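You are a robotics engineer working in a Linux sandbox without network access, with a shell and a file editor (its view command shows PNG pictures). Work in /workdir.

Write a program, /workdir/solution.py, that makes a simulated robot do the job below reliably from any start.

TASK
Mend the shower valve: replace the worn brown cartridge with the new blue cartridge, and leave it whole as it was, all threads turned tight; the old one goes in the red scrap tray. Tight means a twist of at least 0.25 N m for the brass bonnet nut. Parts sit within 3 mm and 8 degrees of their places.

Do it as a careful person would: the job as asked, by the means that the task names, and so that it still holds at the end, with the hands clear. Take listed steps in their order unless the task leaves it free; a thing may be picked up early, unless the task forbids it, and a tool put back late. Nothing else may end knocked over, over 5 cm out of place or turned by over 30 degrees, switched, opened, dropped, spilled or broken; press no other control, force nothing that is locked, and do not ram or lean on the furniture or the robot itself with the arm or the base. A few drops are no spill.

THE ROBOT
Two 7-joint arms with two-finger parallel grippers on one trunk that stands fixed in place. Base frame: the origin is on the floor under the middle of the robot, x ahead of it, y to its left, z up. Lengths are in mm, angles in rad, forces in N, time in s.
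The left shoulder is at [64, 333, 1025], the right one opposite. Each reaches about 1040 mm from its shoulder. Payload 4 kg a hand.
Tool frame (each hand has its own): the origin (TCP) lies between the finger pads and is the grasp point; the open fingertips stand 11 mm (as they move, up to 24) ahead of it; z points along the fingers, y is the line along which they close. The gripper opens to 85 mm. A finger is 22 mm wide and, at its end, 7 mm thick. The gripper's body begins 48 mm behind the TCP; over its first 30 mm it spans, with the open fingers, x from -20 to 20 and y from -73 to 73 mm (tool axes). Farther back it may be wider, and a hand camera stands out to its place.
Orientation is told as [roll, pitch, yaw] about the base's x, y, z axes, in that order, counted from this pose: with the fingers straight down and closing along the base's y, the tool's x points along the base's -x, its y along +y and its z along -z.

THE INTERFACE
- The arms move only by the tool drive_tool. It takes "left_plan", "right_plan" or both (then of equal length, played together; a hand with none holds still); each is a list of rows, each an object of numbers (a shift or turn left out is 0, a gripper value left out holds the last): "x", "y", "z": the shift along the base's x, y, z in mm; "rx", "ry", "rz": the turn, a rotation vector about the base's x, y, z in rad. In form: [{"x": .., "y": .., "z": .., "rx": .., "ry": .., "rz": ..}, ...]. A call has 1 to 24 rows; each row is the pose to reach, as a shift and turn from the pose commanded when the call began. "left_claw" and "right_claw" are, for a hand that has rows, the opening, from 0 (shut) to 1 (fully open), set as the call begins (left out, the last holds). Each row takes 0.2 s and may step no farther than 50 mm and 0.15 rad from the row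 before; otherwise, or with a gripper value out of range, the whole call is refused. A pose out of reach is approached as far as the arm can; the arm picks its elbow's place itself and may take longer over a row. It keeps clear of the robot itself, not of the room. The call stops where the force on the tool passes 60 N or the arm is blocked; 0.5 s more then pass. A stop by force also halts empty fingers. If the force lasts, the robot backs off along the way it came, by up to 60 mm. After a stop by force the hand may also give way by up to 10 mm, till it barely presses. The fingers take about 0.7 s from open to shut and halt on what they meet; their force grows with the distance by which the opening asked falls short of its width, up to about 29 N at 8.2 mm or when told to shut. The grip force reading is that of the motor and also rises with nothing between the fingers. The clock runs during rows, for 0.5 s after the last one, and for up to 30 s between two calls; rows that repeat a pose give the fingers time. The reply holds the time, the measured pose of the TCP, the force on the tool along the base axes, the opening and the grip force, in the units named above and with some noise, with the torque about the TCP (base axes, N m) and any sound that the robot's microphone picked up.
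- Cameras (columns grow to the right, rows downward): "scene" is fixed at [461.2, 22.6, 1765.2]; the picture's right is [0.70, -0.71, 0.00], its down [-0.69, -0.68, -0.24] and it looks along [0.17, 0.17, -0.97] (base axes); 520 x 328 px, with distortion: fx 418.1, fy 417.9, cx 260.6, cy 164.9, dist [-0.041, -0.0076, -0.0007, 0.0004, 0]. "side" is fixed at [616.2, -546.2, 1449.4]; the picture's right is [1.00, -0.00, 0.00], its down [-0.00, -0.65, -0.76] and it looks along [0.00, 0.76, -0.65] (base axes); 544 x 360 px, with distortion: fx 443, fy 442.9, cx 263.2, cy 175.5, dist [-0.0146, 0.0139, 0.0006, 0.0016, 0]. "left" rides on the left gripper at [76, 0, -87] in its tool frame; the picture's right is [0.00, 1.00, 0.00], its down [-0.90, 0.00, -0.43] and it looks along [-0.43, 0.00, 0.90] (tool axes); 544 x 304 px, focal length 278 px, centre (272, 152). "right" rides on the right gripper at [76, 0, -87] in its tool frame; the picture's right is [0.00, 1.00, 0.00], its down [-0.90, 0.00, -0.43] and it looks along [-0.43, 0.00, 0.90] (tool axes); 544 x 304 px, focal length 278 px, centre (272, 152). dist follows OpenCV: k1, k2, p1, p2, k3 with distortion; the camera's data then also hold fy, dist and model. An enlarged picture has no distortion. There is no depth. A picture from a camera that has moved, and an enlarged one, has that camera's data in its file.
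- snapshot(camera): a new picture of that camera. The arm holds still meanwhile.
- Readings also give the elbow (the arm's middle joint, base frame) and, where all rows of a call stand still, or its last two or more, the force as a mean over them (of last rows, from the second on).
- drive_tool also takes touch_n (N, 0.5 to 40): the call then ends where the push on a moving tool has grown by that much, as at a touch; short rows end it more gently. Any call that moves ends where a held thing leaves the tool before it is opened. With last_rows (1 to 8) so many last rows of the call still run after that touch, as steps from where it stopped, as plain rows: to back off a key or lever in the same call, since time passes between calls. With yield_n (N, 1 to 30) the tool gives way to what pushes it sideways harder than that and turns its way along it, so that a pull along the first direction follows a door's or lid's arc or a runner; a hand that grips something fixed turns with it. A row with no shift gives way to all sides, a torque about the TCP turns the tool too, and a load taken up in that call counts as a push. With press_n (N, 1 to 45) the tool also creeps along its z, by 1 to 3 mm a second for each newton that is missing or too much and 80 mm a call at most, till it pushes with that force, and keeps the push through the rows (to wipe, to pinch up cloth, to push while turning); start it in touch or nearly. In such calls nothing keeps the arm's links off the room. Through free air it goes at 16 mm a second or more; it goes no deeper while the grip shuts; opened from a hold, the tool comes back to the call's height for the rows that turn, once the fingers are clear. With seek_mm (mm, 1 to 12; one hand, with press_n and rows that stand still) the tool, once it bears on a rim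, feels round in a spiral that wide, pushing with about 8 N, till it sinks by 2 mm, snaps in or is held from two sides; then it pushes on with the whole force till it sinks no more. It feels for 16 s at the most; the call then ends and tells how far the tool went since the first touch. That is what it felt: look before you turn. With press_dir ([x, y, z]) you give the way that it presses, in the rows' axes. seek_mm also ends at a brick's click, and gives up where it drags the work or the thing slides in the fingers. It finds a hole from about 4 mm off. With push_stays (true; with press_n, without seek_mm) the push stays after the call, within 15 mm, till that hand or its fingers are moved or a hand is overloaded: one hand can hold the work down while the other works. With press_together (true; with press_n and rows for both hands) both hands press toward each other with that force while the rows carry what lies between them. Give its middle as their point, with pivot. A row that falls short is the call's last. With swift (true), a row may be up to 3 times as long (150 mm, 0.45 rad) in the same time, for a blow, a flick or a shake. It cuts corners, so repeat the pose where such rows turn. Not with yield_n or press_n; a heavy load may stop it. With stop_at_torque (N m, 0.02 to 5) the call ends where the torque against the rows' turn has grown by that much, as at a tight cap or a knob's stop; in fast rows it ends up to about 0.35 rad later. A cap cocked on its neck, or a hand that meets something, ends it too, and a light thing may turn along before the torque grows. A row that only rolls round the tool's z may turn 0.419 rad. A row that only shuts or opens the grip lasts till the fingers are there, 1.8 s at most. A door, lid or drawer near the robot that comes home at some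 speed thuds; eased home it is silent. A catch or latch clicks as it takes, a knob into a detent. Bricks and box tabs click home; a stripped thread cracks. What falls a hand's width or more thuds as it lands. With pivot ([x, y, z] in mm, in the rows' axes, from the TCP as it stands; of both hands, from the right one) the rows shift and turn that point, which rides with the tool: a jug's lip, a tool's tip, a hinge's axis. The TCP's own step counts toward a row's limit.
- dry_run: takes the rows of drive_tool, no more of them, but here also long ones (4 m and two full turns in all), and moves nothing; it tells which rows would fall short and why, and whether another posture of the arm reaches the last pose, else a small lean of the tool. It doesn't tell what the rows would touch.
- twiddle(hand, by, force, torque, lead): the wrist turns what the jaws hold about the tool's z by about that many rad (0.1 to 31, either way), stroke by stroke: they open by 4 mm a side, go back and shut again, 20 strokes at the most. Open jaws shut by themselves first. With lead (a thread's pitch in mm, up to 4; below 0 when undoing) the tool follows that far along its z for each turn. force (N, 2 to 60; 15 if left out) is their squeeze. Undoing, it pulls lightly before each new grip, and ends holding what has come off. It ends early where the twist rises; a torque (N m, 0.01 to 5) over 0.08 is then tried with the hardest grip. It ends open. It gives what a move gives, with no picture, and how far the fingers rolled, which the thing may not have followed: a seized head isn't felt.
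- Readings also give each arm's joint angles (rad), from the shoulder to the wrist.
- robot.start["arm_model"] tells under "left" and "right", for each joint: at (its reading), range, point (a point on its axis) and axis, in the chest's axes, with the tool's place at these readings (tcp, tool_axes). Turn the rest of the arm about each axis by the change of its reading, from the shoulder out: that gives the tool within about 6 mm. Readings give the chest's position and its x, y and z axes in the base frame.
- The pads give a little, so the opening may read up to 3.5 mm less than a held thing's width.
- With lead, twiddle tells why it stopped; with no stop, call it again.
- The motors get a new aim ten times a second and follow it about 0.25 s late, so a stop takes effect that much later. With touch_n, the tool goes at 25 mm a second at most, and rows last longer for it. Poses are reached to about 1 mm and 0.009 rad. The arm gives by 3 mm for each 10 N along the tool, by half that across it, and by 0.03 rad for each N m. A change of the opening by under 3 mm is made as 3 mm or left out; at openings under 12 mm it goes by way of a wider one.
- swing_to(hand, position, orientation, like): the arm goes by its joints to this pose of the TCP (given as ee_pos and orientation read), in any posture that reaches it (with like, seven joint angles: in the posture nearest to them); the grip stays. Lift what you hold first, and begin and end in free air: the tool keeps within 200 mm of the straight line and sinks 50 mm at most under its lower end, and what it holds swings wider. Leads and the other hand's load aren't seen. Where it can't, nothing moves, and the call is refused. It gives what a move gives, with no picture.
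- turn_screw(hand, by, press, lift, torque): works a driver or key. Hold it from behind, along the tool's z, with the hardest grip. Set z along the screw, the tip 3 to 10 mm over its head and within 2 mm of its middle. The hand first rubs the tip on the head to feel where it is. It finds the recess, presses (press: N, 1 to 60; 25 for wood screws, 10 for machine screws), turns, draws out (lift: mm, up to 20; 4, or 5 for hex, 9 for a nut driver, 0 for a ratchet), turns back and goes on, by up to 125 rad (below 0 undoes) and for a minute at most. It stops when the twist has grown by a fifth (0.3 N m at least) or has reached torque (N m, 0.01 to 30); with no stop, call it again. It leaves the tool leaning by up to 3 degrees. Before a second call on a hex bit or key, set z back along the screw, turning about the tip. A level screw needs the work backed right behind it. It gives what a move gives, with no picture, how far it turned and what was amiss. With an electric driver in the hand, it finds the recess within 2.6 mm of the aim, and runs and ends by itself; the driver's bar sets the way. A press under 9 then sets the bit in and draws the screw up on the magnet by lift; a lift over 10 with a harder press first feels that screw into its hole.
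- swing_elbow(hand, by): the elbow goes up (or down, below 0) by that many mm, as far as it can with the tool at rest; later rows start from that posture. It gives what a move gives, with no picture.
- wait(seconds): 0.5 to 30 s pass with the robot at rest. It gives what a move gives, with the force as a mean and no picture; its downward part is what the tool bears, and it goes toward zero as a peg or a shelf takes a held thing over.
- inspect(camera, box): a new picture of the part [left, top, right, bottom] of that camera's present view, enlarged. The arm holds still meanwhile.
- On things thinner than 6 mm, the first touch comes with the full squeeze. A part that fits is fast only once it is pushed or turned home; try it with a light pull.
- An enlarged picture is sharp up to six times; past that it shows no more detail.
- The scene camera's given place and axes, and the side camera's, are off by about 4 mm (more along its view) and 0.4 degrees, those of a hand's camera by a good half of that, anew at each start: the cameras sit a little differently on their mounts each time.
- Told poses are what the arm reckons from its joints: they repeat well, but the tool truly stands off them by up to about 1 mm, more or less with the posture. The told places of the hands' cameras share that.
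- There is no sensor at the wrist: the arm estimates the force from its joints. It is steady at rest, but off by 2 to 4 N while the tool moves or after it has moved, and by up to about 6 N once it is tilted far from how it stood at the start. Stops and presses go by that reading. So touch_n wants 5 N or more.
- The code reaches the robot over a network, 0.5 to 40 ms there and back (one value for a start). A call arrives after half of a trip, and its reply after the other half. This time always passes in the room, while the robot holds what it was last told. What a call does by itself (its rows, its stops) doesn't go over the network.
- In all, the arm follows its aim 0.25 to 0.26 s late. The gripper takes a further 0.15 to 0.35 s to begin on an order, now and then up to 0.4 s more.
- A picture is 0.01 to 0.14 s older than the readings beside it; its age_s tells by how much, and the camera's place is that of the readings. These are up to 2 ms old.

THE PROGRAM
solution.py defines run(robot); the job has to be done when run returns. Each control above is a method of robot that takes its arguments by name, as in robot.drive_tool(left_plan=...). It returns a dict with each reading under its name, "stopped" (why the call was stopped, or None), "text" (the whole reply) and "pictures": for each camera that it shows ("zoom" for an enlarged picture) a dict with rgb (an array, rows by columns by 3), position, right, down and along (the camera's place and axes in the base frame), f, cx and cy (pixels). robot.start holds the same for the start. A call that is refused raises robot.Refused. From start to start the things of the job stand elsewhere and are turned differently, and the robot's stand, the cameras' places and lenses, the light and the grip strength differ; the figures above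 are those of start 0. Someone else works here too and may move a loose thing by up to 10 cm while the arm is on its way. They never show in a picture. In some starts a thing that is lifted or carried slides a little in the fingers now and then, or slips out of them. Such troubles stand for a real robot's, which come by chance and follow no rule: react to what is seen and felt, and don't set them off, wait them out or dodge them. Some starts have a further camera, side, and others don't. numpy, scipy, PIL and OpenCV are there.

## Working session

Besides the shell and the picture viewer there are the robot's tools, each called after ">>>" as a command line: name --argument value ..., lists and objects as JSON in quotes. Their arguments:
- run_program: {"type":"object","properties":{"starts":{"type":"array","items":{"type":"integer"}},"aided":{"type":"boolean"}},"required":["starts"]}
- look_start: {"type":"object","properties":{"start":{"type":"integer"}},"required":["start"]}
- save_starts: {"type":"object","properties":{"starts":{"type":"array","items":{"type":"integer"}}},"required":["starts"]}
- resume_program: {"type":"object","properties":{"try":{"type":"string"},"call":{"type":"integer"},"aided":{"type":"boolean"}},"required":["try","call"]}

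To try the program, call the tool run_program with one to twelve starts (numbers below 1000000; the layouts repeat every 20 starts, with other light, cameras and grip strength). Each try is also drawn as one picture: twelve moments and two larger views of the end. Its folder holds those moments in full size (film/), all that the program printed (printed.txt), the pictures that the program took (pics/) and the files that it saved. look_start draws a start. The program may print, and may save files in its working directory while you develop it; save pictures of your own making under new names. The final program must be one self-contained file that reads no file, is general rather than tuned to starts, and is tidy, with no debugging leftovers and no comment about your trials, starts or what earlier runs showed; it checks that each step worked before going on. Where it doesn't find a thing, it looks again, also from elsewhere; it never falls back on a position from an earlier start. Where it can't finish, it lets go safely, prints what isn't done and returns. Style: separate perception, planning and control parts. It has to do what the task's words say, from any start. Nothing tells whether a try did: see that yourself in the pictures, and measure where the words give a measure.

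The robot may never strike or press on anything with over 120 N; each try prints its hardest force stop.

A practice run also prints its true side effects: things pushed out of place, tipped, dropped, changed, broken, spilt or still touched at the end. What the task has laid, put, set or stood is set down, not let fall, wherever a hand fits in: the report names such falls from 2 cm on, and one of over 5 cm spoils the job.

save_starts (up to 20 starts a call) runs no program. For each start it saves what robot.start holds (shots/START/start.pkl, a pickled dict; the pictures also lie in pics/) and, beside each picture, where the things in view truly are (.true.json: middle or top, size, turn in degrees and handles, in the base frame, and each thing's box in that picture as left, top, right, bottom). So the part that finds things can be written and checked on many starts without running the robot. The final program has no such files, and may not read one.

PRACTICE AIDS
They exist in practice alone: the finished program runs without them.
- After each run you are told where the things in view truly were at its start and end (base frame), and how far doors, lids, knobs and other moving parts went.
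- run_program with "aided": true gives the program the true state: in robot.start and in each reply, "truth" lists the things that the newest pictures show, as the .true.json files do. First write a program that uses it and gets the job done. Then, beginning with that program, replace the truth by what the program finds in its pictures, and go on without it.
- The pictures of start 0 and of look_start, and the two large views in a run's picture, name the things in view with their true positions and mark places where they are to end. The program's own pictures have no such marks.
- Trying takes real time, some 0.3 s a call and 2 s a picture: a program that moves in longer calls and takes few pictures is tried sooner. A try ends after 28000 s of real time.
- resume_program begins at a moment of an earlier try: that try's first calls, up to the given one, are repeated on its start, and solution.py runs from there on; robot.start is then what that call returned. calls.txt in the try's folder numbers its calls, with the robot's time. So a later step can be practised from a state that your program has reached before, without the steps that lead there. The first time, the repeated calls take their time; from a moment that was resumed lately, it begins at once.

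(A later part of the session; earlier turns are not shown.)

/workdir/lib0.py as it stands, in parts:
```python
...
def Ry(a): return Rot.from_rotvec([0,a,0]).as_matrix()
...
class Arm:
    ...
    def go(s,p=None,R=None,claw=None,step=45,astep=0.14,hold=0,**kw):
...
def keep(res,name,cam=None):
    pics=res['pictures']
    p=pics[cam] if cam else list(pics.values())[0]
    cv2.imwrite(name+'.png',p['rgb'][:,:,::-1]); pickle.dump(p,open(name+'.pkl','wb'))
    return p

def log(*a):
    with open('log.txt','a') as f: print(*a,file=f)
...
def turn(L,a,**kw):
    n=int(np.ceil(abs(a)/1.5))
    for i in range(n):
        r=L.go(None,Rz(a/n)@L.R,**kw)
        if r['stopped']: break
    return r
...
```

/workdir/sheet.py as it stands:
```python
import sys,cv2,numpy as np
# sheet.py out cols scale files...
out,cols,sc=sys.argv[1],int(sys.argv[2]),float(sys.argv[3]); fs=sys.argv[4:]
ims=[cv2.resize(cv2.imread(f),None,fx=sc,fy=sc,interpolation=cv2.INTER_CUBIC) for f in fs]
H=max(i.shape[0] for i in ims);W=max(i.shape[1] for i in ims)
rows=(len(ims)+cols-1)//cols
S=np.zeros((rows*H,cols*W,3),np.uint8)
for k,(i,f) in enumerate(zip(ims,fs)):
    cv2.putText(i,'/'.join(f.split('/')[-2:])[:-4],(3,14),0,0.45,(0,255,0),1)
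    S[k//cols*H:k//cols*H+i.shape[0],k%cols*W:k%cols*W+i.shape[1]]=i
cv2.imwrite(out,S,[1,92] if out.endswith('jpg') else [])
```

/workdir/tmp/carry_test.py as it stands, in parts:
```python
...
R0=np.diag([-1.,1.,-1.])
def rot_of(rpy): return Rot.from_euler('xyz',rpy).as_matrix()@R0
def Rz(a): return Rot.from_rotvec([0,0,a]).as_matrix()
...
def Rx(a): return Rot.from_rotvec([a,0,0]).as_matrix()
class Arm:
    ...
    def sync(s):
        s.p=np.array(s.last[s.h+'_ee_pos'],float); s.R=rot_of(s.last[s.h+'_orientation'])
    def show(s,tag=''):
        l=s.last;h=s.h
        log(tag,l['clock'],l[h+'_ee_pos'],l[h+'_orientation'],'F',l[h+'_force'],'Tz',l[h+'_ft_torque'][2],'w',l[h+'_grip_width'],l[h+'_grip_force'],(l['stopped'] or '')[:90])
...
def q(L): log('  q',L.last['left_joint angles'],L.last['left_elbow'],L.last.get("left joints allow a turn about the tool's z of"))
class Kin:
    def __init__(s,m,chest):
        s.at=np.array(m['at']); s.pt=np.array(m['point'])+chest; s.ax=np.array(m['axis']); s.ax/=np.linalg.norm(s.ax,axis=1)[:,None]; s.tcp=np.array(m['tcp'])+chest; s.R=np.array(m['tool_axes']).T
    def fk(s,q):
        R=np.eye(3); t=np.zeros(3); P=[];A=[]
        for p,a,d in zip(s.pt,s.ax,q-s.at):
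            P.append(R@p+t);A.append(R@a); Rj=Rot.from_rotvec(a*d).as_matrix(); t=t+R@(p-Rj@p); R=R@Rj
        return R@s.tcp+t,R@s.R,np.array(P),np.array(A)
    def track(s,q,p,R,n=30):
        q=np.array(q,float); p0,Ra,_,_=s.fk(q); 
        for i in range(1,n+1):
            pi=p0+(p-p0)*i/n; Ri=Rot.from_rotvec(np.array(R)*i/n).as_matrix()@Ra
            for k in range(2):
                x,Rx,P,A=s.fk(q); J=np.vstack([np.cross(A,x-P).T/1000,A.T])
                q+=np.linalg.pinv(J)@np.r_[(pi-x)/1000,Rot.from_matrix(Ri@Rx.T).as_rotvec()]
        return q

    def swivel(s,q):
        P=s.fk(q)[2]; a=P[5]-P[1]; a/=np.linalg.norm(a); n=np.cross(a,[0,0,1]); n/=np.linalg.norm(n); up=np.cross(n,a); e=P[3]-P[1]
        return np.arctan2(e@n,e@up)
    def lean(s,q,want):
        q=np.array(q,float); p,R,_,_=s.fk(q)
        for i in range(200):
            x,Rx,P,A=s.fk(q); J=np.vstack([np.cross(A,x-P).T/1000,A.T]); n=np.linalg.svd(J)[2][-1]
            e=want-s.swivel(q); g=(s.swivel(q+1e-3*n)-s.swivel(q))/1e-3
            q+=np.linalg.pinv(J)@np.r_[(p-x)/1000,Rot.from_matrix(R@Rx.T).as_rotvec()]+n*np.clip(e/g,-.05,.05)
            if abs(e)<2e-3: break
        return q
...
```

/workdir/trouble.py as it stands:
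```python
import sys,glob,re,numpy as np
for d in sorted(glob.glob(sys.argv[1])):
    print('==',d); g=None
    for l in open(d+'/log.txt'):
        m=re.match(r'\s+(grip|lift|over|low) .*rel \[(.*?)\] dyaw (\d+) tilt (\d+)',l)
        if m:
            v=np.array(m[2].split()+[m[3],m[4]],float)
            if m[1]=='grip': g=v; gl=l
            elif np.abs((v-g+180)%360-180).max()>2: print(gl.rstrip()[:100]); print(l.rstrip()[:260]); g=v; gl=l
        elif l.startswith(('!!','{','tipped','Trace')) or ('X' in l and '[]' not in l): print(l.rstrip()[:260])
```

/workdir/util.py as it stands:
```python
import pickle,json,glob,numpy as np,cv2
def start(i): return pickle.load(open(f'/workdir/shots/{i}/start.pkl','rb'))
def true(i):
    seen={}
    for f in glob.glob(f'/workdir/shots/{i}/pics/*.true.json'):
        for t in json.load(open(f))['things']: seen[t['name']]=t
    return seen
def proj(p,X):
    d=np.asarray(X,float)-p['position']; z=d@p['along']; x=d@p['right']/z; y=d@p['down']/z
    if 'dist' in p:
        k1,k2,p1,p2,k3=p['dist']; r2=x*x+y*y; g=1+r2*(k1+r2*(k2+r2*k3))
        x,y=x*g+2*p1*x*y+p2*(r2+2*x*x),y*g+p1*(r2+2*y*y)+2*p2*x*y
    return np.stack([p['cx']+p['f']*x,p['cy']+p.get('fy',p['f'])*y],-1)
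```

```bash
cd /workdir && python3 trouble.py 'runs/016_*' | grep -v plug | cut -c1-250 | head -40; grep -v plug runs/016_start3/log.txt | cut -c1-200 | tail -12
```

```text
== runs/016_start13
    grip me sleeve t 56.3 rel [-0. -0. 21.] dyaw 139 tilt 1 w 49.6
    lift me sleeve t 58.3 rel [-1.  2. 59.] dyaw 142 tilt 0 w 32.0 stopped in row 9 (left hand): the held thing left the tool; the commanded pose is now the measured one
   X ['stopped in row 9 (left hand): the held thing left the tool; the commanded pose is now the measured one']
!! LOST chrome sleeve
{'name': 'chrome sleeve', 'centre': [544.0, 109.0, 833.0], 'size': [56.0, 56.0, 46.0], 'yaw': -87.0, 'tilt': 0, 'foot_top_z': [810.0, 856.0]}
    grip cartridge t 83.4 rel [ 0.  2. 38.] dyaw 180 tilt 0 w 9.2
    low cartridge t 88.8 rel [ 0.  2. 42.] dyaw 180 tilt 0 w 8.8
== runs/016_start3
    grip er handle t 20.6 rel [-30.   0.   9.] dyaw 90 tilt 2 w 32.0
    low er handle t 26.9 rel [-30.   0.  11.] dyaw 90 tilt 5 w 32.0
    grip me sleeve t 58.9 rel [ 1.  0. 21.] dyaw 139 tilt 0 w 49.7
    low me sleeve t 65.6 rel [ 1. -0. 20.] dyaw 142 tilt 0 w 49.2
    lift rim plate t 119.8 rel [ 1.  0. 18.] dyaw 139 tilt 0 w 57.3 
    over rim plate t 123.3 rel [ 1.  1. 18.] dyaw 139 tilt 0 w 57.3 
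    low rim plate t 124.2 rel [ 1. -0. 18.] dyaw 139 tilt 0 w 57.3 
  q [0.756, 0.702, 0.581, 1.426, -0.405, 1.134, 0.747] [264.1, 146.9, 1343.9] [3.316, -4.363]
    put [546.0, 110.0, 824.0] 0
    grip er handle t 138.5 rel [-29.   0.  10.] dyaw 90 tilt 0 w 32.0 
    lift er handle t 141.0 rel [-29.   0.  10.] dyaw 90 tilt 0 w 32.0 
    lift er handle t 143.5 rel [-29.  -0.  11.] dyaw 90 tilt 0 w 32.0 
    over er handle t 145.4 rel [-29.   0.  11.] dyaw 89 tilt 2 w 32.0 
    low er handle t 146.1 rel [-29.  -0.  11.] dyaw 89 tilt 2 w 32.0 
  q [0.86, 0.75, 0.787, 1.429, -0.545, 1.19, -0.002] [255.2, 114.8, 1330.0] [4.189, -3.491]
    put [514.0, 109.0, 884.0] 11
```

```bash
cd /workdir && cat > tmp/body.py <<'E'
def run(robot):
    L=Arm(robot,'left'); Rr=Arm(robot,'right'); Rr.go([300,-330,1150]); L.last=Rr.last
    L.go([520,-20,1000]); 
    def shot(n):
        r=robot.snapshot(camera='side'); p=r['pictures']['side']; d=L.p+[0,0,130]-p['position']
        u=p['cx']+p['f']*d@p['right']/(d@p['along']); v=p['cy']+p['f']*d@p['down']/(d@p['along'])
        z=robot.inspect(camera='side',box=[int(max(u-200,0)),int(max(v-135,0)),int(max(u-200,0)+400),int(max(v-135,0)+270)])
        q=z['pictures']['zoom']; q['reading']={k:v for k,v in L.last.items() if k.startswith('left')}; keep(z,n)
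    turn(L,-np.pi); L.go([600,20,900]); shot('h0')
    turn(L,-np.pi/2); shot('h1'); keep(robot.snapshot(camera='left'),'w85')
    L.go(claw=0.6,hold=4); shot('h2'); keep(robot.snapshot(camera='left'),'w51')
    L.go(claw=0.3,hold=4); shot('h3'); keep(robot.snapshot(camera='left'),'w25')
    turn(L,np.pi/2); L.go(None,Ry(-0.8)@L.R); shot('h4')
    log(robot.start['arm_model']['left'])
E
cat lib0.py tmp/body.py > solution.py
```

```text
(no output)
```

>>> run_program --starts '[0]' --aided true

```text
start 0: the program ran to its end; ended at 26 s after 26 calls; force stops 0; side effects: none; picture: runs/017_start0/film.png
truly, at the start (base frame, mm): new blue cartridge middle [757.0, 282.0, 783.0], turned -133.0 degrees; chrome sleeve middle [645.0, 160.0, 833.0], turned -90.0 degrees; round trim plate middle [645.0, 160.0, 824.0], turned -90.0 degrees; lever handle middle [615.0, 160.0, 872.0], turned -90.0 degrees; shower scrap top [584.0, -41.0, 744.0], turned -97.0 degrees; red scrap tray middle [584.0, -41.0, 754.0], turned -97.0 degrees
truly, at the end (base frame, mm): new blue cartridge middle [757.0, 282.0, 783.0], turned -133.0 degrees; chrome sleeve middle [645.0, 160.0, 833.0], turned -90.0 degrees; round trim plate middle [645.0, 160.0, 824.0], turned -90.0 degrees; lever handle middle [615.0, 160.0, 872.0], turned -90.0 degrees; shower scrap top [584.0, -41.0, 744.0], turned -97.0 degrees; red scrap tray middle [584.0, -41.0, 754.0], turned -97.0 degrees; valve leaflet middle [973.0, 99.0, 873.0], turned -75.0 degrees; red patch cord middle [630.0, -311.0, 743.0]; yellow patch cord middle [535.0, -311.0, 743.0]
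```

```bash
cd /workdir && cat runs/017_start0/log.txt | cut -c1-1200; python3 sheet.py tmp/s.jpg 3 1.0 runs/017_start0/h{0,1,2,3,4}.png runs/017_start0/w{85,51,25}.png
```

```text
{'at': [0.94126, 0.13142, 1.20759, 1.42436, -0.12462, 1.66836, -2.88852], 'range': [[-3.05433, 3.05433], [-2.19911, 2.19911], [-3.05433, 3.05433], [0.03491, 2.53073], [-3.05433, 3.05433], [-2.04204, 2.04204], [-3.05433, 3.05433]], 'point': [[60.0, 330.0, -128.4], [64.3, 333.2, 0.0], [85.7, 314.6, 208.6], [103.6, 286.3, 416.4], [306.1, 331.7, 436.1], [408.3, 357.7, 446.6], [408.6, 357.4, 279.1]], 'axis': [[0.0, 0.0, -1.0], [0.8083, 0.5887, 0.0], [0.0771, -0.1059, 0.9914], [-0.2584, 0.9582, 0.1224], [0.9639, 0.2473, 0.0986], [-0.2484, 0.9687, -0.0013], [0.0014, -0.001, -1.0]], 'slides': [False, False, False, False, False, False, False], 'tcp': [408.8, 357.3, 137.1], 'tool_axes': [[-1.0, 0.002, -0.0014], [0.002, 1.0, -0.0009], [0.0014, -0.001, -1.0]]}
```

View /workdir/tmp/s.jpg

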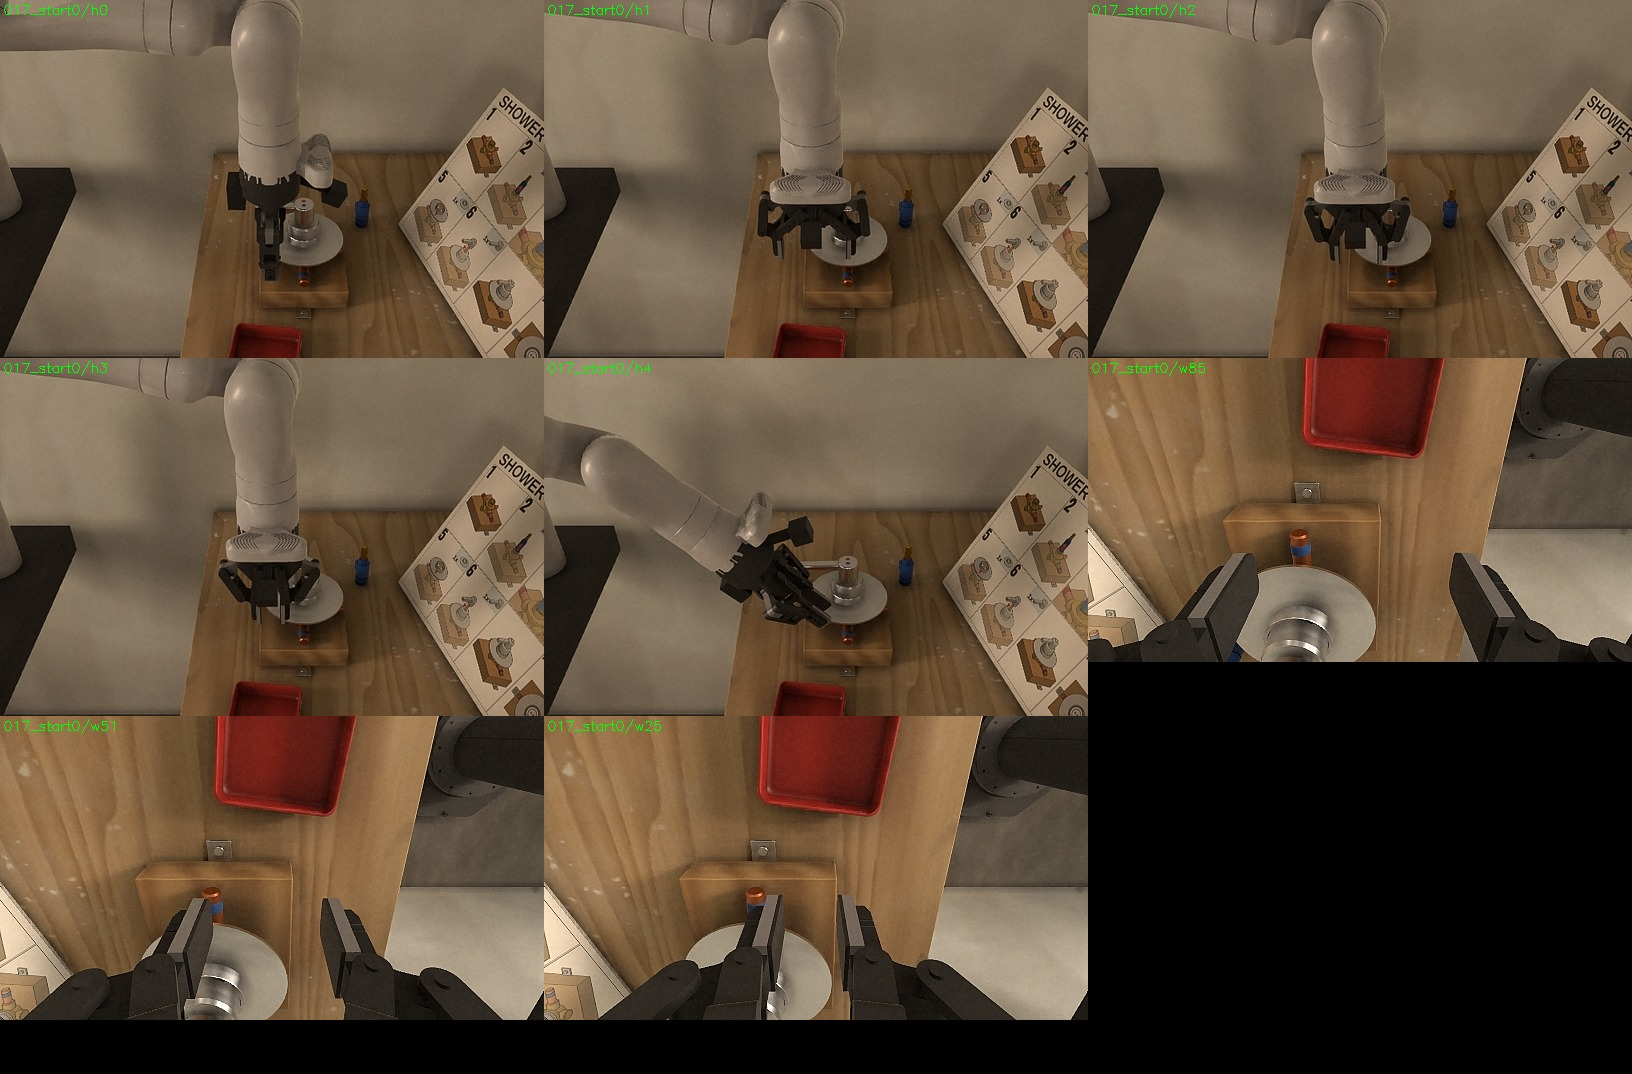

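```bash
cd /workdir && cat > tmp/handov.py <<'E'
import sys; sys.path.insert(0,'.')
from util import *; from lib0 import rot_of
import itertools
def boxes(w):
    tip=24.3-13.3*(w/85)**2; h=w/2; B=[]
    for s in (1,-1):
        B+=[(-11,11,s*h,s*(h+8),tip-20,tip),(-11,11,s*h,s*(h+14),tip-38,tip-20),(-18,18,s*(h-0),s*(h+32),tip-62,tip-38),(-20,20,0,s*(52+h/2),-105,-48)]
    B+=[(-38,38,-38,38,-145,-85),(-60,-38,-15,15,-135,-100),(65,105,-15,15,-122,-82),(35,78,-46,46,-178,-135),(-46,46,-46,46,-350,-145)]
    return B
def draw(im,p,T,w,sc):
    for b in boxes(w):
        C=np.array(list(itertools.product(b[0:2],b[2:4],b[4:6])),float)@T[0].T+T[1]
        ok=(C-p['position'])@p['along']>8
        uv=(proj(p,C)+.5)*sc
        for i,j in itertools.combinations(range(8),2):
            if bin(i^j).count('1')==1 and ok[i] and ok[j]: cv2.line(im,tuple(uv[i].astype(int)),tuple(uv[j].astype(int)),(0,255,0),1)
out=[]
for n in ['h0','h1','h3','h4']:
    p=pickle.load(open(f'runs/017_start0/{n}.pkl','rb')); r=p['reading']; sc=3
    im=cv2.resize(((p['rgb'][:,:,::-1]/255.)**.6*255).astype(np.uint8),None,fx=sc,fy=sc,interpolation=cv2.INTER_CUBIC)
    draw(im,p,(rot_of(r['left_orientation']),np.array(r['left_ee_pos'])),r['left_grip_width'],sc)
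    out.append(im[300:860,560:1160] if n!='h4' else im[300:860,330:930])
o2=[]
for n,m in [('w85','h1'),('w25','h3')]:
    p=pickle.load(open(f'runs/017_start0/{n}.pkl','rb')); r=pickle.load(open(f'runs/017_start0/{m}.pkl','rb'))['reading']; sc=600/544*1.0
    im=cv2.resize(((p['rgb'][:,:,::-1]/255.)**.6*255).astype(np.uint8),None,fx=sc,fy=sc,interpolation=cv2.INTER_CUBIC)
    draw(im,p,(rot_of(r['left_orientation']),np.array(r['left_ee_pos'])),r['left_grip_width'],sc)
    o2.append(np.vstack([im,np.zeros((560-im.shape[0],600,3),np.uint8)]))
cv2.imwrite('tmp/s.jpg',np.vstack([np.hstack(out[:3]),np.hstack([out[3]]+o2)]))
E
python3 tmp/handov.py
```

```text
(no output)
```

View /workdir/tmp/s.jpg

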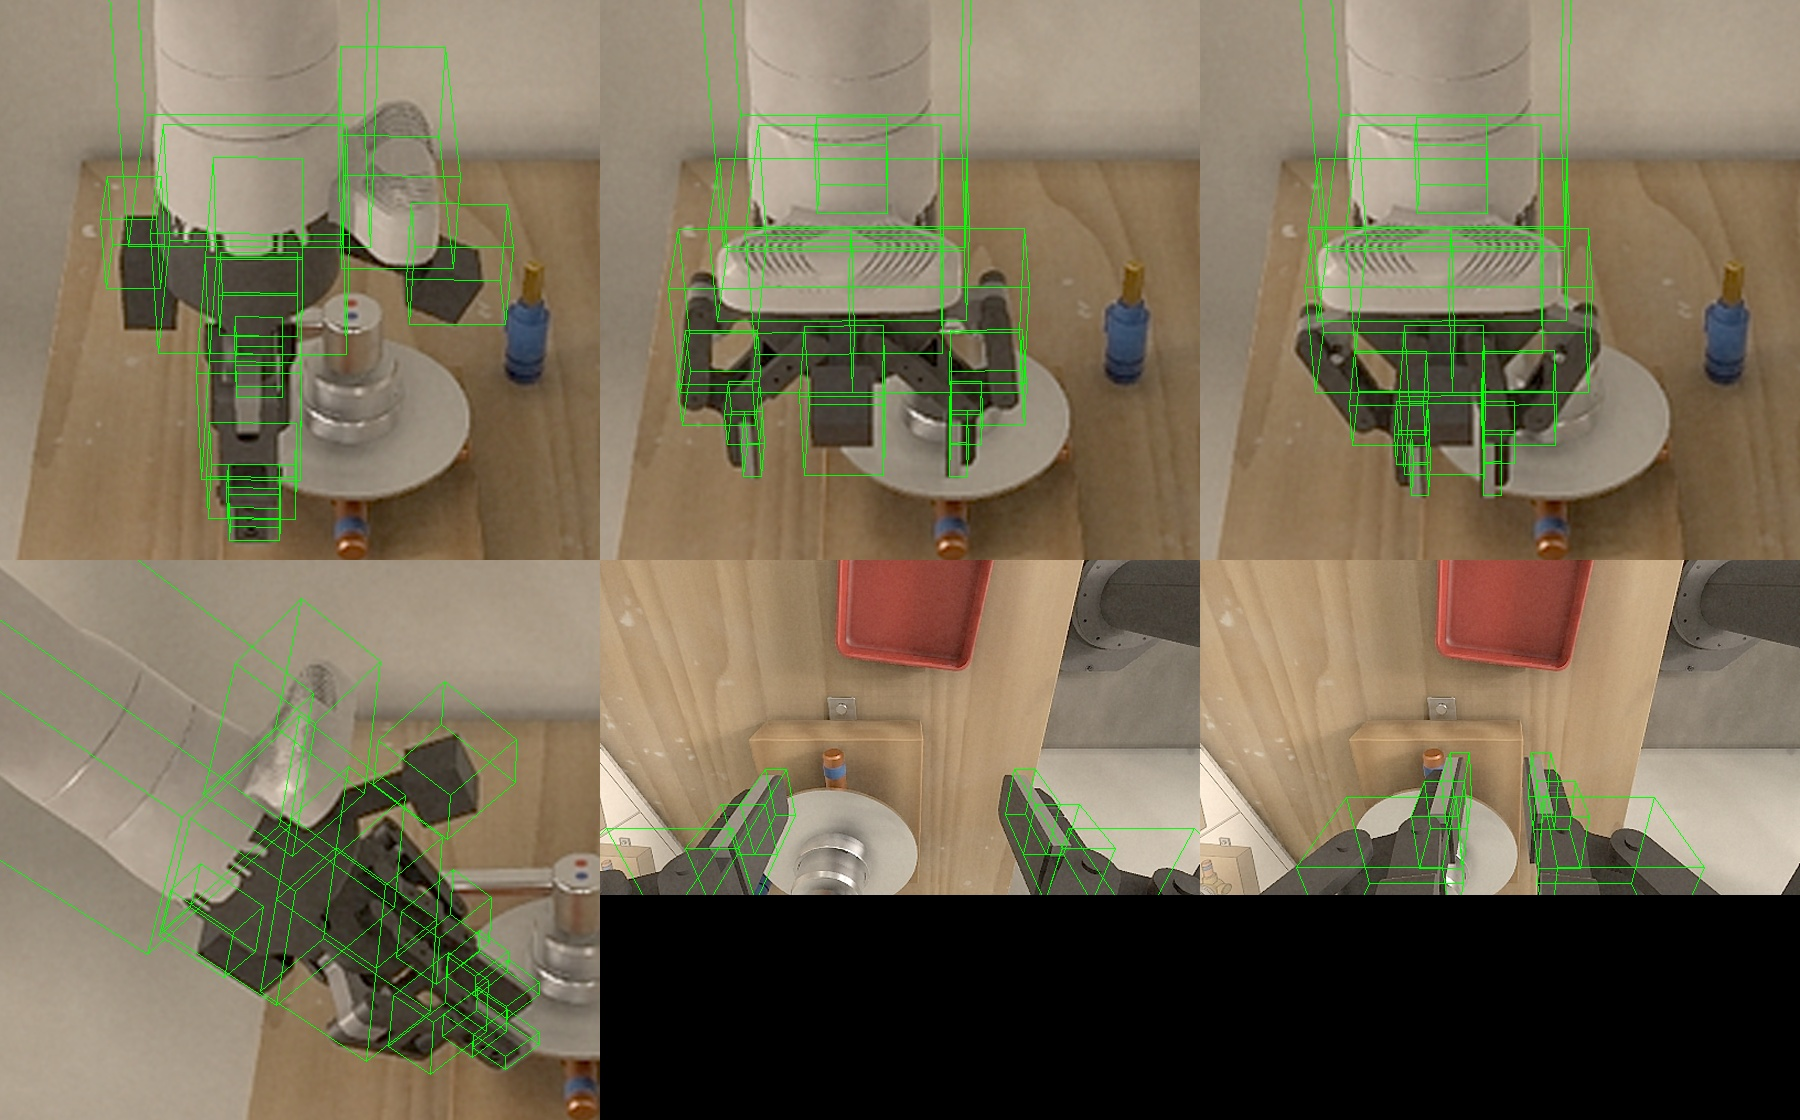

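```bash
cd /workdir && python3 - <<'E'
s=open('tmp/carry_test.py').read()
kin=s[s.index('class Kin:'):s.index('K={}')]
body='''
K={}; M={}
def things(r):
    t=r['truth']; return [x for x in (t if isinstance(t,list) else t.get('things',[])) if 'centre' in x and 'plug' not in x['name'] and 'cord' not in x['name']]
def shot(robot,L,name,c=None,rad=40,cam='left'):
    l=L.last; Rt=rot_of(l['left_orientation']); pt=np.array(l['left_ee_pos'])
    if c is None: r=robot.snapshot(camera=cam)
    else:
        if cam=='left': pos=pt+Rt@M['p']; A=Rt@M['R']; f,cx,cy,W,H=M['f'],272,152,544,304
        else:
            p=robot.start['pictures'][cam]; pos=p['position']; A=np.array([p['right'],p['down'],p['along']]).T; f,cx,cy=p['f'],p['cx'],p['cy']; H,W=p['rgb'].shape[:2]
        d=(np.array(c)-pos)@A; u=cx+f*d[0]/d[2]; v=cy+f*d[1]/d[2]; h=min(f*rad/d[2],H/2); w=h*W/H
        u=np.clip(u,w,W-w); v=np.clip(v,h,H-h)
        r=robot.inspect(camera=cam,box=[int(u-w),int(v-h),int(u+w),int(v+h)])
    for x in things(r): K[x['name']]=x
    p=list(r['pictures'].values())[0]; p['reading']={k:v for k,v in l.items() if k.startswith('left')}; p['truth']=things(r); p['cam']=cam
    pickle.dump(p,open(name+'.pkl','wb')); cv2.imwrite(name+'.png',p['rgb'][:,:,::-1])
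def axis(n):
    x=K[n]; c=np.array(x['centre'],float); a=np.radians(x['yaw']-90)
    return c[:2]-{'lever handle':29.5,'new blue cartridge':1.7,'worn brown cartridge':1.7}.get(n,0)*np.array([np.cos(a),np.sin(a)])
def ori(yaw,pitch=0): return Rz(np.pi+yaw)@Ry(pitch)@R0
def views(robot,L,name,a,top,mid,rad,claw=1,ls=((0,0,30),(1.57,0,30),(1.57,-.5,45),(-1.3,0,70))):
    for i,(y,pt,h) in enumerate(ls):
        if i==0: L.go([*L.p[:2],max(L.p[2],935)]); L.go([*a,max(top+h+11,935)],ori(y,pt),claw=claw)
        if i==3: L.go(None,ori(0))
        L.go([*a,top+h+11],ori(y,pt),hold=1); shot(robot,L,f'{name}{i}',[*a,mid],rad)
    L.go([*a,935],ori(0))
def carry(robot,L,n,tag,dz,w,to,yaw,h,rad,a=None,held=False):
    if not held:
        a=axis(n) if a is None else a; foot=K[n]['foot_top_z'][0]
        L.go([*L.p[:2],940]); L.go([*a,940],ori(yaw),claw=w); L.go([*a,foot+dz+30]); L.go([*a,foot+dz],step=10); L.go(claw=0,hold=3)
        shot(robot,L,tag+'_grip',[*a,foot+h/2],rad); L.go([*a,foot+dz+50],step=6)
    L.go([*L.p[:2],895+dz],step=20); L.show(tag); shot(robot,L,tag+'_held',L.p+[0,0,h/2-dz],rad)
    if M['under']:
        p,R=L.p.copy(),L.R.copy(); L.go([480,150,1050],ori(0)); L.go([480,-100,1100],Rx(-1.9)@ori(0)); shot(robot,L,tag+'_under',L.p+L.R[:,2]*(dz-h/2),max(rad,45),'side')
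        L.go(None,Rx(-0.7)@ori(0)); shot(robot,L,tag+'_beside',L.p+L.R[:,2]*(dz-h/2),max(rad,45),'side'); L.go([480,150,1050],ori(0)); L.go(p,R)
    if to is None: return
    L.go([*to,895+dz],step=25); L.go([*to,740+dz+15],step=25); shot(robot,L,tag+'_low',L.p+[0,0,h/2-dz],rad); L.go([*to,740+dz-10],touch_n=6); L.go(claw=w,hold=2); L.go([*to,900]); shot(robot,L,'x')
def run(robot):
    try: run2(robot)
    except Exception:
        import traceback; log(traceback.format_exc())
def run2(robot):
    L=Arm(robot,'left'); p=robot.start['pictures']['left']; M.update(p=L.R.T@(p['position']-L.p),R=L.R.T@np.array([p['right'],p['down'],p['along']]).T,f=p['f']); log(M)
    for x in things(robot.start): K[x['name']]=x
    V=axis('chrome sleeve'); b=axis('new blue cartridge'); M['under']=bool(V[0]>640 and 'side' in robot.start['pictures'])
    Rr=Arm(robot,'right'); Rr.go([300,-400,1150])
    L.last=Rr.last; q7=L.last['left_joint angles'][6]; shot(robot,L,'scene0',cam='scene')
    L.go([L.p[0],min(L.p[1],V[1]+130),1080]); turn(L,np.sign(q7)*np.pi); 
    L.go([V[0]-30,V[1]+50,1020],ori(0)); 
    k=Kin(robot.start['arm_model']['left'],np.array(robot.start['chest position'])); like=k.lean(L.last['left_joint angles'],0.55)
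    L.last=robot.swing_to(hand='left',position=L.last['left_ee_pos'],orientation=L.last['left_orientation'],like=list(map(float,like))); L.sync()
    L.go([V[0]-80,V[1]+50,1120],ori(0,-.5)); shot(robot,L,'survey0'); L.go([V[0]-30,V[1]+50,1080],ori(0)); shot(robot,L,'survey1')
    views(robot,L,'whole',V,887,865,48,ls=((0,0,30),(1.57,0,30),(1.57,-.5,45),(-1.57,0,30),(-.7,.4,80),(0.7,0,110)))
    spots=[V+s for s in ([-115,225],[-135,105],[-120,-75],[25,235],[20,165],[-140,20]) if np.linalg.norm(V+s-b)>100]
    carry(robot,L,'lever handle','handle',25,.65,V+[-115,-75],0,31,36); views(robot,L,'handle',axis('lever handle'),790,760,50)
    views(robot,L,'noh',V,880,845,70)
    carry(robot,L,'round trim plate','plate',28,1,spots[0],-.8,20,70); views(robot,L,'plate',axis('round trim plate'),790,750,70)
    views(robot,L,'nop',V,880,845,45)
    carry(robot,L,'chrome sleeve','sleeve',44,.9,spots[1],-.8,46,38); views(robot,L,'sleeve',axis('chrome sleeve'),790,765,42)
    views(robot,L,'nos',V,880,835,45)
    L.go([*V,900],ori(0),claw=.62); L.go([*V,847],step=10)
    for i in range(8):
        L.last=robot.twiddle(hand='left',by=-7.5,lead=-1.5,force=30); L.sync(); L.show('tw')
        if L.last['stopped']: break
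        L.go([*V,L.p[2]],Rz(L.last['left_orientation'][2])@R0)
    shot(robot,L,'nut_grip',L.p+[0,0,-12],35); L.go(L.p+[0,0,45],step=6)
    ns=[s for s in ([20,165],[-140,20],[25,235]) if np.linalg.norm(V+s-b)>80][0]
    carry(robot,L,'brass bonnet nut','nut',29,.62,V+ns,0,28,35,held=True); L.go(None,ori(0)); views(robot,L,'nut',axis('brass bonnet nut'),790,755,35)
    views(robot,L,'old',V,880,840,45)
    carry(robot,L,'worn brown cartridge','old',82,.4,None,0,86,45,a=V); shot(robot,L,'oldw')
    t=np.array(K['red scrap tray']['centre'][:2])-[15,0]; L.go([*t,970]); shot(robot,L,'trayw'); L.go([*t,845]); shot(robot,L,'trayl'); L.go([*t,815],touch_n=6); L.go(claw=.4,hold=2); L.go([*t,930]); shot(robot,L,'traye')
    views(robot,L,'bore',V,850,815,45)
    L.go([V[0]-80,V[1]+50,1120],ori(0,-.5)); shot(robot,L,'survey2')
    views(robot,L,'new',axis('new blue cartridge'),826,790,42)
    y=(np.radians(K['new blue cartridge']['yaw'])+np.pi/4)%(np.pi/2)-np.pi/4
    carry(robot,L,'new blue cartridge','new',82,.4,axis('new blue cartridge'),y,86,45)
'''
open('solution.py','w').write(open('lib0.py').read()+kin+body)
E
python3 -c "
import solution as s, numpy as np
print(np.round(s.ori(0,-.5),2))"; python3 - <<'E'
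import sys; sys.path.insert(0,'/workdir')
from util import *
for i in range(20):
    t=true(i); V=np.array(t['chrome sleeve']['centre'][:2]); print(i,V,np.array(t['new blue cartridge']['centre'][:2])-V,np.array(t['red scrap tray']['centre'][:2])-V,'side' in start(i)['pictures'])
E
```

```text
[[ 0.88 -0.   -0.48]
 [-0.   -1.    0.  ]
 [-0.48  0.   -0.88]]
0 [645. 160.] [112. 122.] [ -61. -201.] True
1 [545. 110.] [113. 124.] [ -57. -187.] True
2 [645. 160.] [125.  25.] [ -25. -205.] True
3 [545. 110.] [ 95. 147.] [  41. -249.] TrueTraceback (most recent call last):
  File "<stdin>", line 4, in <module>
KeyError: 'red scrap tray'
```

```bash
cd /workdir && sed -i 's/1120\],ori(0,-.5))/1120],ori(0,.45))/g; s/ls=((0,0,30),(1.57,0,30),(1.57,-.5,45),(-1.3,0,70))/ls=((0,0,30),(-1.57,0,30),(-1.57,-.5,45),(1.3,0,70))/; s/ls=((0,0,30),(1.57,0,30),(1.57,-.5,45),(-1.57,0,30),/ls=((0,0,30),(-1.57,0,30),(-1.57,-.5,45),(1.57,0,30),/' solution.py && grep -c "0,.45" solution.py && cp solution.py tmp/collect.py
```

```text
4
```

>>> run_program --starts '[0,4,7,15,17,18]' --aided true

```text
start 0: the program ran to its end; ended at 394 s after 289 calls; force stops 0; side effects: none; picture: runs/018_start0/film.png
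truly, at the start (base frame, mm): new blue cartridge middle [757.0, 282.0, 783.0], turned -133.0 degrees; chrome sleeve middle [645.0, 160.0, 833.0], turned -90.0 degrees; round trim plate middle [645.0, 160.0, 824.0], turned -90.0 degrees; lever handle middle [615.0, 160.0, 872.0], turned -90.0 degrees; shower scrap top [584.0, -41.0, 744.0], turned -97.0 degrees; red scrap tray middle [584.0, -41.0, 754.0], turned -97.0 degrees
truly, at the end (base frame, mm): new blue cartridge middle [757.0, 282.0, 783.0], turned -133.0 degrees; chrome sleeve middle [665.0, 326.0, 763.0], turned 84.0 degrees; round trim plate middle [530.0, 385.0, 750.0], turned -87.0 degrees; lever handle middle [502.0, 86.0, 755.0], turned -91.0 degrees; brass bonnet nut middle [645.0, 160.0, 832.0], turned -87.0 degrees; worn brown cartridge middle [643.0, 160.0, 837.0], turned -90.0 degrees; shower scrap top [584.0, -41.0, 744.0], turned -97.0 degrees; valve leaflet middle [973.0, 99.0, 873.0], turned -75.0 degrees; red scrap tray middle [584.0, -41.0, 754.0], turned -97.0 degrees

start 4: the program ran to its end; ended at 532 s after 253 calls; force stops 0; side effects: none; picture: runs/018_start4/film.png
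truly, at the start (base frame, mm): new blue cartridge middle [618.0, 253.0, 783.0], turned 171.0 degrees; chrome sleeve middle [495.0, 160.0, 833.0], turned -90.0 degrees; round trim plate middle [495.0, 160.0, 824.0], turned -90.0 degrees; lever handle middle [465.0, 160.0, 872.0], turned -90.0 degrees; shower scrap top [576.0, -43.0, 744.0], turned -80.0 degrees
truly, at the end (base frame, mm): new blue cartridge middle [618.0, 254.0, 783.0], turned 171.0 degrees; chrome sleeve middle [361.0, 266.0, 763.0], turned -90.0 degrees; round trim plate middle [380.0, 386.0, 750.0], turned -90.0 degrees; lever handle middle [352.0, 86.0, 755.0], turned -90.0 degrees; brass bonnet nut middle [561.0, -42.0, 782.0], turned -78.0 degrees; worn brown cartridge middle [559.0, -42.0, 787.0], turned -90.0 degrees; shower scrap top [576.0, -43.0, 744.0], turned -80.0 degrees; valve leaflet middle [783.0, 46.0, 873.0], turned -84.0 degrees; red scrap tray middle [576.0, -43.0, 754.0], turned -80.0 degrees; yellow plug middle [361.0, -433.0, 746.0], turned -180.0 degrees; yellow plug middle [409.0, -433.0, 746.0], turned 180.0 degrees; yellow patch cord middle [385.0, -311.0, 743.0]; red plug middle [456.0, -433.0, 746.0], turned -180.0 degrees

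start 7: the program ran to its end; ended at 554 s after 295 calls; force stops 0; side effects: none; picture: runs/018_start7/film.png
truly, at the start (base frame, mm): new blue cartridge middle [707.0, 416.0, 783.0], turned -127.0 degrees; chrome sleeve middle [645.0, 210.0, 833.0], turned -90.0 degrees; round trim plate middle [645.0, 210.0, 824.0], turned -90.0 degrees; lever handle middle [615.0, 210.0, 872.0], turned -90.0 degrees; shower scrap top [664.0, -19.0, 744.0], turned -121.0 degrees
truly, at the end (base frame, mm): new blue cartridge middle [708.0, 417.0, 783.0], turned -127.0 degrees; chrome sleeve middle [510.0, 315.0, 763.0], turned -90.0 degrees; round trim plate middle [530.0, 435.0, 750.0], turned -81.0 degrees; lever handle middle [502.0, 138.0, 755.0], turned -95.0 degrees; brass bonnet nut middle [505.0, 230.0, 754.0], turned 79.0 degrees; worn brown cartridge middle [647.0, -18.0, 787.0], turned -90.0 degrees; shower scrap top [664.0, -19.0, 744.0], turned -121.0 degrees; valve leaflet middle [953.0, 89.0, 873.0], turned -70.0 degrees

start 15: the program ran to its end; ended at 685 s after 299 calls; force stops 0; side effects: none; picture: runs/018_start15/film.png
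truly, at the start (base frame, mm): new blue cartridge middle [754.0, 286.0, 783.0], turned 67.0 degrees; chrome sleeve middle [645.0, 110.0, 833.0], turned -90.0 degrees; round trim plate middle [645.0, 110.0, 824.0], turned -90.0 degrees; lever handle middle [615.0, 110.0, 872.0], turned -90.0 degrees; shower scrap top [730.0, -72.0, 744.0], turned -116.0 degrees
truly, at the end (base frame, mm): new blue cartridge middle [754.0, 286.0, 783.0], turned 67.0 degrees; chrome sleeve middle [511.0, 215.0, 763.0], turned -90.0 degrees; round trim plate middle [530.0, 335.0, 750.0], turned -81.0 degrees; lever handle middle [502.0, 35.0, 755.0], turned -90.0 degrees; brass bonnet nut middle [613.0, -6.0, 760.0], turned 45.0 degrees; worn brown cartridge middle [611.0, -10.0, 759.0], turned 121.0 degrees; shower scrap top [740.0, -82.0, 744.0], turned -116.0 degrees; valve leaflet middle [925.0, 137.0, 873.0], turned -87.0 degrees; red scrap tray middle [740.0, -82.0, 754.0], turned -116.0 degrees

start 17: the program ran to its end; ended at 483 s after 253 calls; force stops 0; side effects: none; picture: runs/018_start17/film.png
truly, at the start (base frame, mm): new blue cartridge middle [647.0, 251.0, 783.0], turned -44.0 degrees; chrome sleeve middle [595.0, 110.0, 833.0], turned -90.0 degrees; round trim plate middle [595.0, 110.0, 824.0], turned -90.0 degrees; lever handle middle [565.0, 110.0, 872.0], turned -90.0 degrees; shower scrap top [530.0, -97.0, 744.0], turned -74.0 degrees
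truly, at the end (base frame, mm): new blue cartridge middle [647.0, 251.0, 783.0], turned -44.0 degrees; chrome sleeve middle [460.0, 215.0, 763.0], turned -90.0 degrees; round trim plate middle [480.0, 335.0, 750.0], turned -90.0 degrees; lever handle middle [457.0, 7.0, 755.0], turned -90.0 degrees; brass bonnet nut middle [454.0, 130.0, 754.0], turned 79.0 degrees; worn brown cartridge middle [514.0, -97.0, 787.0], turned -90.0 degrees; shower scrap top [530.0, -97.0, 744.0], turned -74.0 degrees; valve leaflet middle [873.0, 143.0, 873.0], turned -103.0 degrees; red scrap tray middle [530.0, -97.0, 754.0], turned -74.0 degrees; yellow plug middle [461.0, -483.0, 746.0], turned -180.0 degrees; yellow patch cord middle [485.0, -361.0, 743.0]

start 18: the program ran to its end; ended at 765 s after 301 calls; force stops 0; side effects: none; picture: runs/018_start18/film.png
truly, at the start (base frame, mm): new blue cartridge middle [689.0, 298.0, 783.0], turned 37.0 degrees; chrome sleeve middle [645.0, 110.0, 833.0], turned -90.0 degrees; round trim plate middle [645.0, 110.0, 824.0], turned -90.0 degrees; lever handle middle [615.0, 110.0, 872.0], turned -90.0 degrees; shower scrap top [668.0, -122.0, 744.0], turned -61.0 degrees
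truly, at the end (base frame, mm): new blue cartridge middle [690.0, 298.0, 783.0], turned 45.0 degrees; chrome sleeve middle [511.0, 215.0, 763.0], turned -90.0 degrees; round trim plate middle [530.0, 335.0, 750.0], turned -90.0 degrees; lever handle middle [502.0, 34.0, 755.0], turned -90.0 degrees; brass bonnet nut middle [649.0, -28.0, 778.0], turned 75.0 degrees; worn brown cartridge middle [647.0, -29.0, 783.0], turned -90.0 degrees; shower scrap top [668.0, -122.0, 744.0], turned -61.0 degrees; valve leaflet middle [912.0, -27.0, 873.0], turned -94.0 degrees
```

```bash
cd /workdir; for s in 0 4 7 15 17 18; do echo == $s; grep -v "^ \|^{" runs/018_start$s/log.txt | cut -c1-215 | tail -n +3; done
```

```text
== 0
sleeve 170.0 [646.5, 161.4, 939.6] [-0.002, 0.002, 2.341] F [-0.1, -0.7, 0.1] Tz -0.06 w 49.6 0.1 
tw 233.0 [644.6, 159.9, 852.1] [-0.002, -0.004, -0.178] F [0.6, -0.5, -0.2] Tz -0.11 w 48.8 29.1 it has come off its thread and is still held
nut 236.0 [645.2, 160.3, 924.1] [-0.002, -0.004, -0.178] F [-0.4, 0.4, 0.5] Tz 0.02 w 48.8 28.7 
old 310.6 [635.0, 158.5, 892.5] [-0.031, -0.157, 3.14] F [1.4, -0.7, -0.2] Tz -0.16 w 9.2 28.8 stopped in row 5 (left hand): the arm was blocked; the commanded pose is now the measured 
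new 375.5 [756.9, 248.1, 975.0] [0.064, -0.52, -0.503] F [-0.2, 1.8, 1.3] Tz -0.38 w 0.0 23.5 
== 4
sleeve 156.9 [495.5, 161.0, 939.6] [-0.005, -0.004, 2.336] F [-0.1, 0.0, -1.2] Tz -0.19 w 49.7 36.0 
tw 244.1 [493.9, 159.0, 848.5] [0.022, -0.014, -1.924] F [-0.6, -0.6, -0.9] Tz -0.05 w 60.7 0.1 
tw 288.0 [494.6, 159.4, 850.1] [-0.01, 0.005, -0.712] F [0.4, 0.9, 0.2] Tz -0.1 w 60.7 0.0 
tw 343.0 [494.4, 159.4, 851.6] [-0.009, -0.004, -2.634] F [0.4, -0.4, 0.0] Tz -0.01 w 60.7 0.1 
tw 412.3 [494.8, 160.4, 854.1] [0.0, -0.004, -1.803] F [-1.0, -0.5, -0.3] Tz -0.05 w 60.7 0.1 it turns too hard, or the strokes slip, at about 0.80 N m
nut 415.5 [494.2, 160.2, 924.1] [0.002, -0.004, -1.803] F [-0.1, 0.8, -0.3] Tz -0.01 w 60.7 0.1 
old 469.6 [494.8, 160.4, 977.8] [0.0, 0.003, -3.14] F [0.1, 0.0, -1.1] Tz -0.11 w 8.7 35.9 
new 524.8 [617.2, 251.4, 976.5] [-0.006, 0.0, 2.988] F [-0.4, 0.1, -2.9] Tz -0.08 w 8.7 35.7 
== 7
sleeve 172.9 [644.6, 209.6, 939.3] [-0.002, -0.004, 2.344] F [-0.9, 0.9, -0.8] Tz -0.08 w 49.7 29.6 
tw 269.9 [645.3, 210.2, 848.3] [0.014, -0.004, -1.935] F [-1.8, 0.4, -0.1] Tz -0.05 w 60.8 0.2 
tw 313.8 [644.8, 209.8, 850.9] [-0.002, -0.009, -0.721] F [-2.3, -0.3, -0.3] Tz -0.06 w 60.8 0.1 
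tw 368.1 [644.2, 209.4, 852.2] [-0.003, -0.007, -2.646] F [-1.7, 1.2, 0.8] Tz -0.12 w 60.8 0.1 
tw 394.4 [644.6, 210.2, 858.2] [-0.003, -0.002, -0.202] F [-1.2, 1.4, -2.4] Tz -0.14 w 40.3 29.2 it has come off its thread and is still held
nut 397.4 [644.0, 210.6, 923.9] [-0.003, -0.002, -0.202] F [0.3, -1.0, -1.0] Tz -0.21 w 40.3 29.7 
old 468.8 [645.4, 210.0, 977.4] [0.0, 0.0, 3.14] F [-0.3, 0.5, -0.2] Tz -0.12 w 9.1 29.4 
new 531.8 [706.9, 416.3, 976.8] [0.002, -0.002, 2.497] F [-2.6, 1.4, -1.0] Tz -0.09 w 9.1 30.4 
== 15
sleeve 177.4 [644.9, 110.4, 939.3] [0.002, 0.0, 2.339] F [-2.4, 0.8, -1.8] Tz 0.06 w 49.6 27.5 
tw 276.8 [645.0, 110.5, 848.2] [0.0, -0.003, -1.93] F [-0.2, 2.3, -0.1] Tz 0.09 w 60.9 0.0 
tw 318.7 [645.0, 110.3, 849.3] [0.004, -0.003, -0.71] F [-1.6, 0.5, 0.3] Tz -0.05 w 60.9 0.1 
tw 373.5 [645.1, 110.2, 851.7] [-0.007, -0.002, -2.632] F [-2.1, 1.8, 0.5] Tz -0.04 w 61.2 0.1 
tw 427.4 [644.8, 112.6, 853.5] [-0.002, -0.002, -1.439] F [-2.8, -0.1, -0.5] Tz -0.1 w 60.9 0.1 
tw 490.8 [646.0, 110.0, 856.1] [0.005, 0.0, 2.883] F [-1.6, 0.1, -1.6] Tz -0.01 w 62.6 0.1 
tw 531.5 [645.2, 110.1, 857.3] [0.002, -0.005, -3.033] F [-1.4, 0.9, 0.4] Tz -0.04 w 61.5 0.1 it turns too hard, or the strokes slip, at about 0.67 N m
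nut 534.7 [645.1, 110.5, 925.1] [0.002, -0.005, -3.033] F [-2.6, 2.8, -0.6] Tz -0.02 w 61.5 0.1 
old 597.4 [645.3, 110.1, 976.9] [-0.005, -0.004, -3.138] F [-1.1, 1.6, -1.0] Tz -0.08 w 8.8 27.7 
new 666.1 [727.8, 346.9, 933.7] [0.002, -0.003, 2.738] F [-2.3, 0.4, -1.0] Tz -0.07 w 0.0 20.4 
== 17
sleeve 155.5 [595.1, 110.3, 939.1] [-0.005, 0.0, 2.337] F [1.2, 1.4, -1.9] Tz -0.01 w 49.6 29.7 
tw 242.8 [594.7, 109.5, 848.7] [0.017, -0.012, -1.92] F [-1.4, -1.3, 0.1] Tz 0.08 w 60.8 0.1 
tw 284.2 [594.7, 110.0, 851.4] [-0.005, -0.003, -0.703] F [0.6, 0.8, -1.4] Tz -0.12 w 60.8 0.0 
tw 338.8 [595.3, 109.6, 854.3] [-0.003, 0.0, -2.633] F [-0.5, -1.3, -1.2] Tz -0.02 w 60.8 0.0 
tw 365.7 [595.7, 109.2, 860.4] [-0.004, 0.0, -0.19] F [-0.3, -2.4, -5.0] Tz 0.07 w 40.3 30.0 it has come off its thread and is still held
nut 368.6 [595.5, 109.2, 923.5] [-0.004, 0.0, -0.19] F [1.0, -1.4, -3.1] Tz 0.09 w 40.3 29.5 
old 424.1 [594.8, 110.1, 977.2] [0.004, 0.0, -3.138] F [-0.3, -0.1, -2.0] Tz 0.07 w 8.7 30.5 
new 476.8 [647.9, 252.1, 977.2] [-0.002, 0.0, 2.374] F [0.6, 1.3, -3.2] Tz 0.03 w 8.7 29.7 
== 18
sleeve 178.6 [645.4, 110.5, 938.1] [-0.002, -0.002, 2.339] F [-1.9, 1.5, -0.1] Tz -0.12 w 49.5 28.5 
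tw 277.1 [645.0, 109.5, 848.0] [0.004, 0.0, -1.93] F [-1.4, 2.1, 1.2] Tz -0.17 w 60.9 0.0 
tw 318.1 [645.1, 109.9, 851.2] [-0.007, -0.004, -0.714] F [-0.9, 0.0, 0.7] Tz -0.08 w 60.9 0.0 
tw 372.6 [645.2, 109.7, 853.5] [-0.007, -0.002, -2.637] F [-1.7, 1.3, 1.9] Tz -0.2 w 60.9 0.0 
tw 427.1 [645.3, 109.4, 855.1] [0.0, -0.011, -1.45] F [-0.3, -0.7, 0.0] Tz -0.14 w 60.9 0.1 
tw 490.1 [645.4, 109.5, 857.1] [-0.007, 0.0, 2.86] F [-0.8, 0.4, 1.3] Tz -0.07 w 62.4 0.0 
tw 562.7 [645.3, 109.6, 859.3] [0.002, 0.012, 1.936] F [-0.4, 0.5, 1.6] Tz -0.07 w 62.1 0.1 
tw 605.7 [645.5, 109.8, 860.2] [0.003, 0.0, -2.319] F [-0.7, 0.2, 0.9] Tz -0.11 w 63.3 0.0 it turns too hard, or the strokes slip, at about 0.75 N m
nut 608.5 [644.9, 110.2, 924.4] [0.003, 0.0, -2.319] F [-0.3, 1.4, 0.1] Tz -0.2 w 62.7 0.1 
old 673.6 [644.6, 110.0, 976.8] [-0.002, -0.002, 3.14] F [-2.0, -1.1, 0.5] Tz -0.12 w 8.7 28.7 
new 745.2 [684.8, 338.6, 932.1] [0.007, 0.011, 2.351] F [-1.1, 0.4, 0.0] Tz -0.01 w 0.0 23.7 
```

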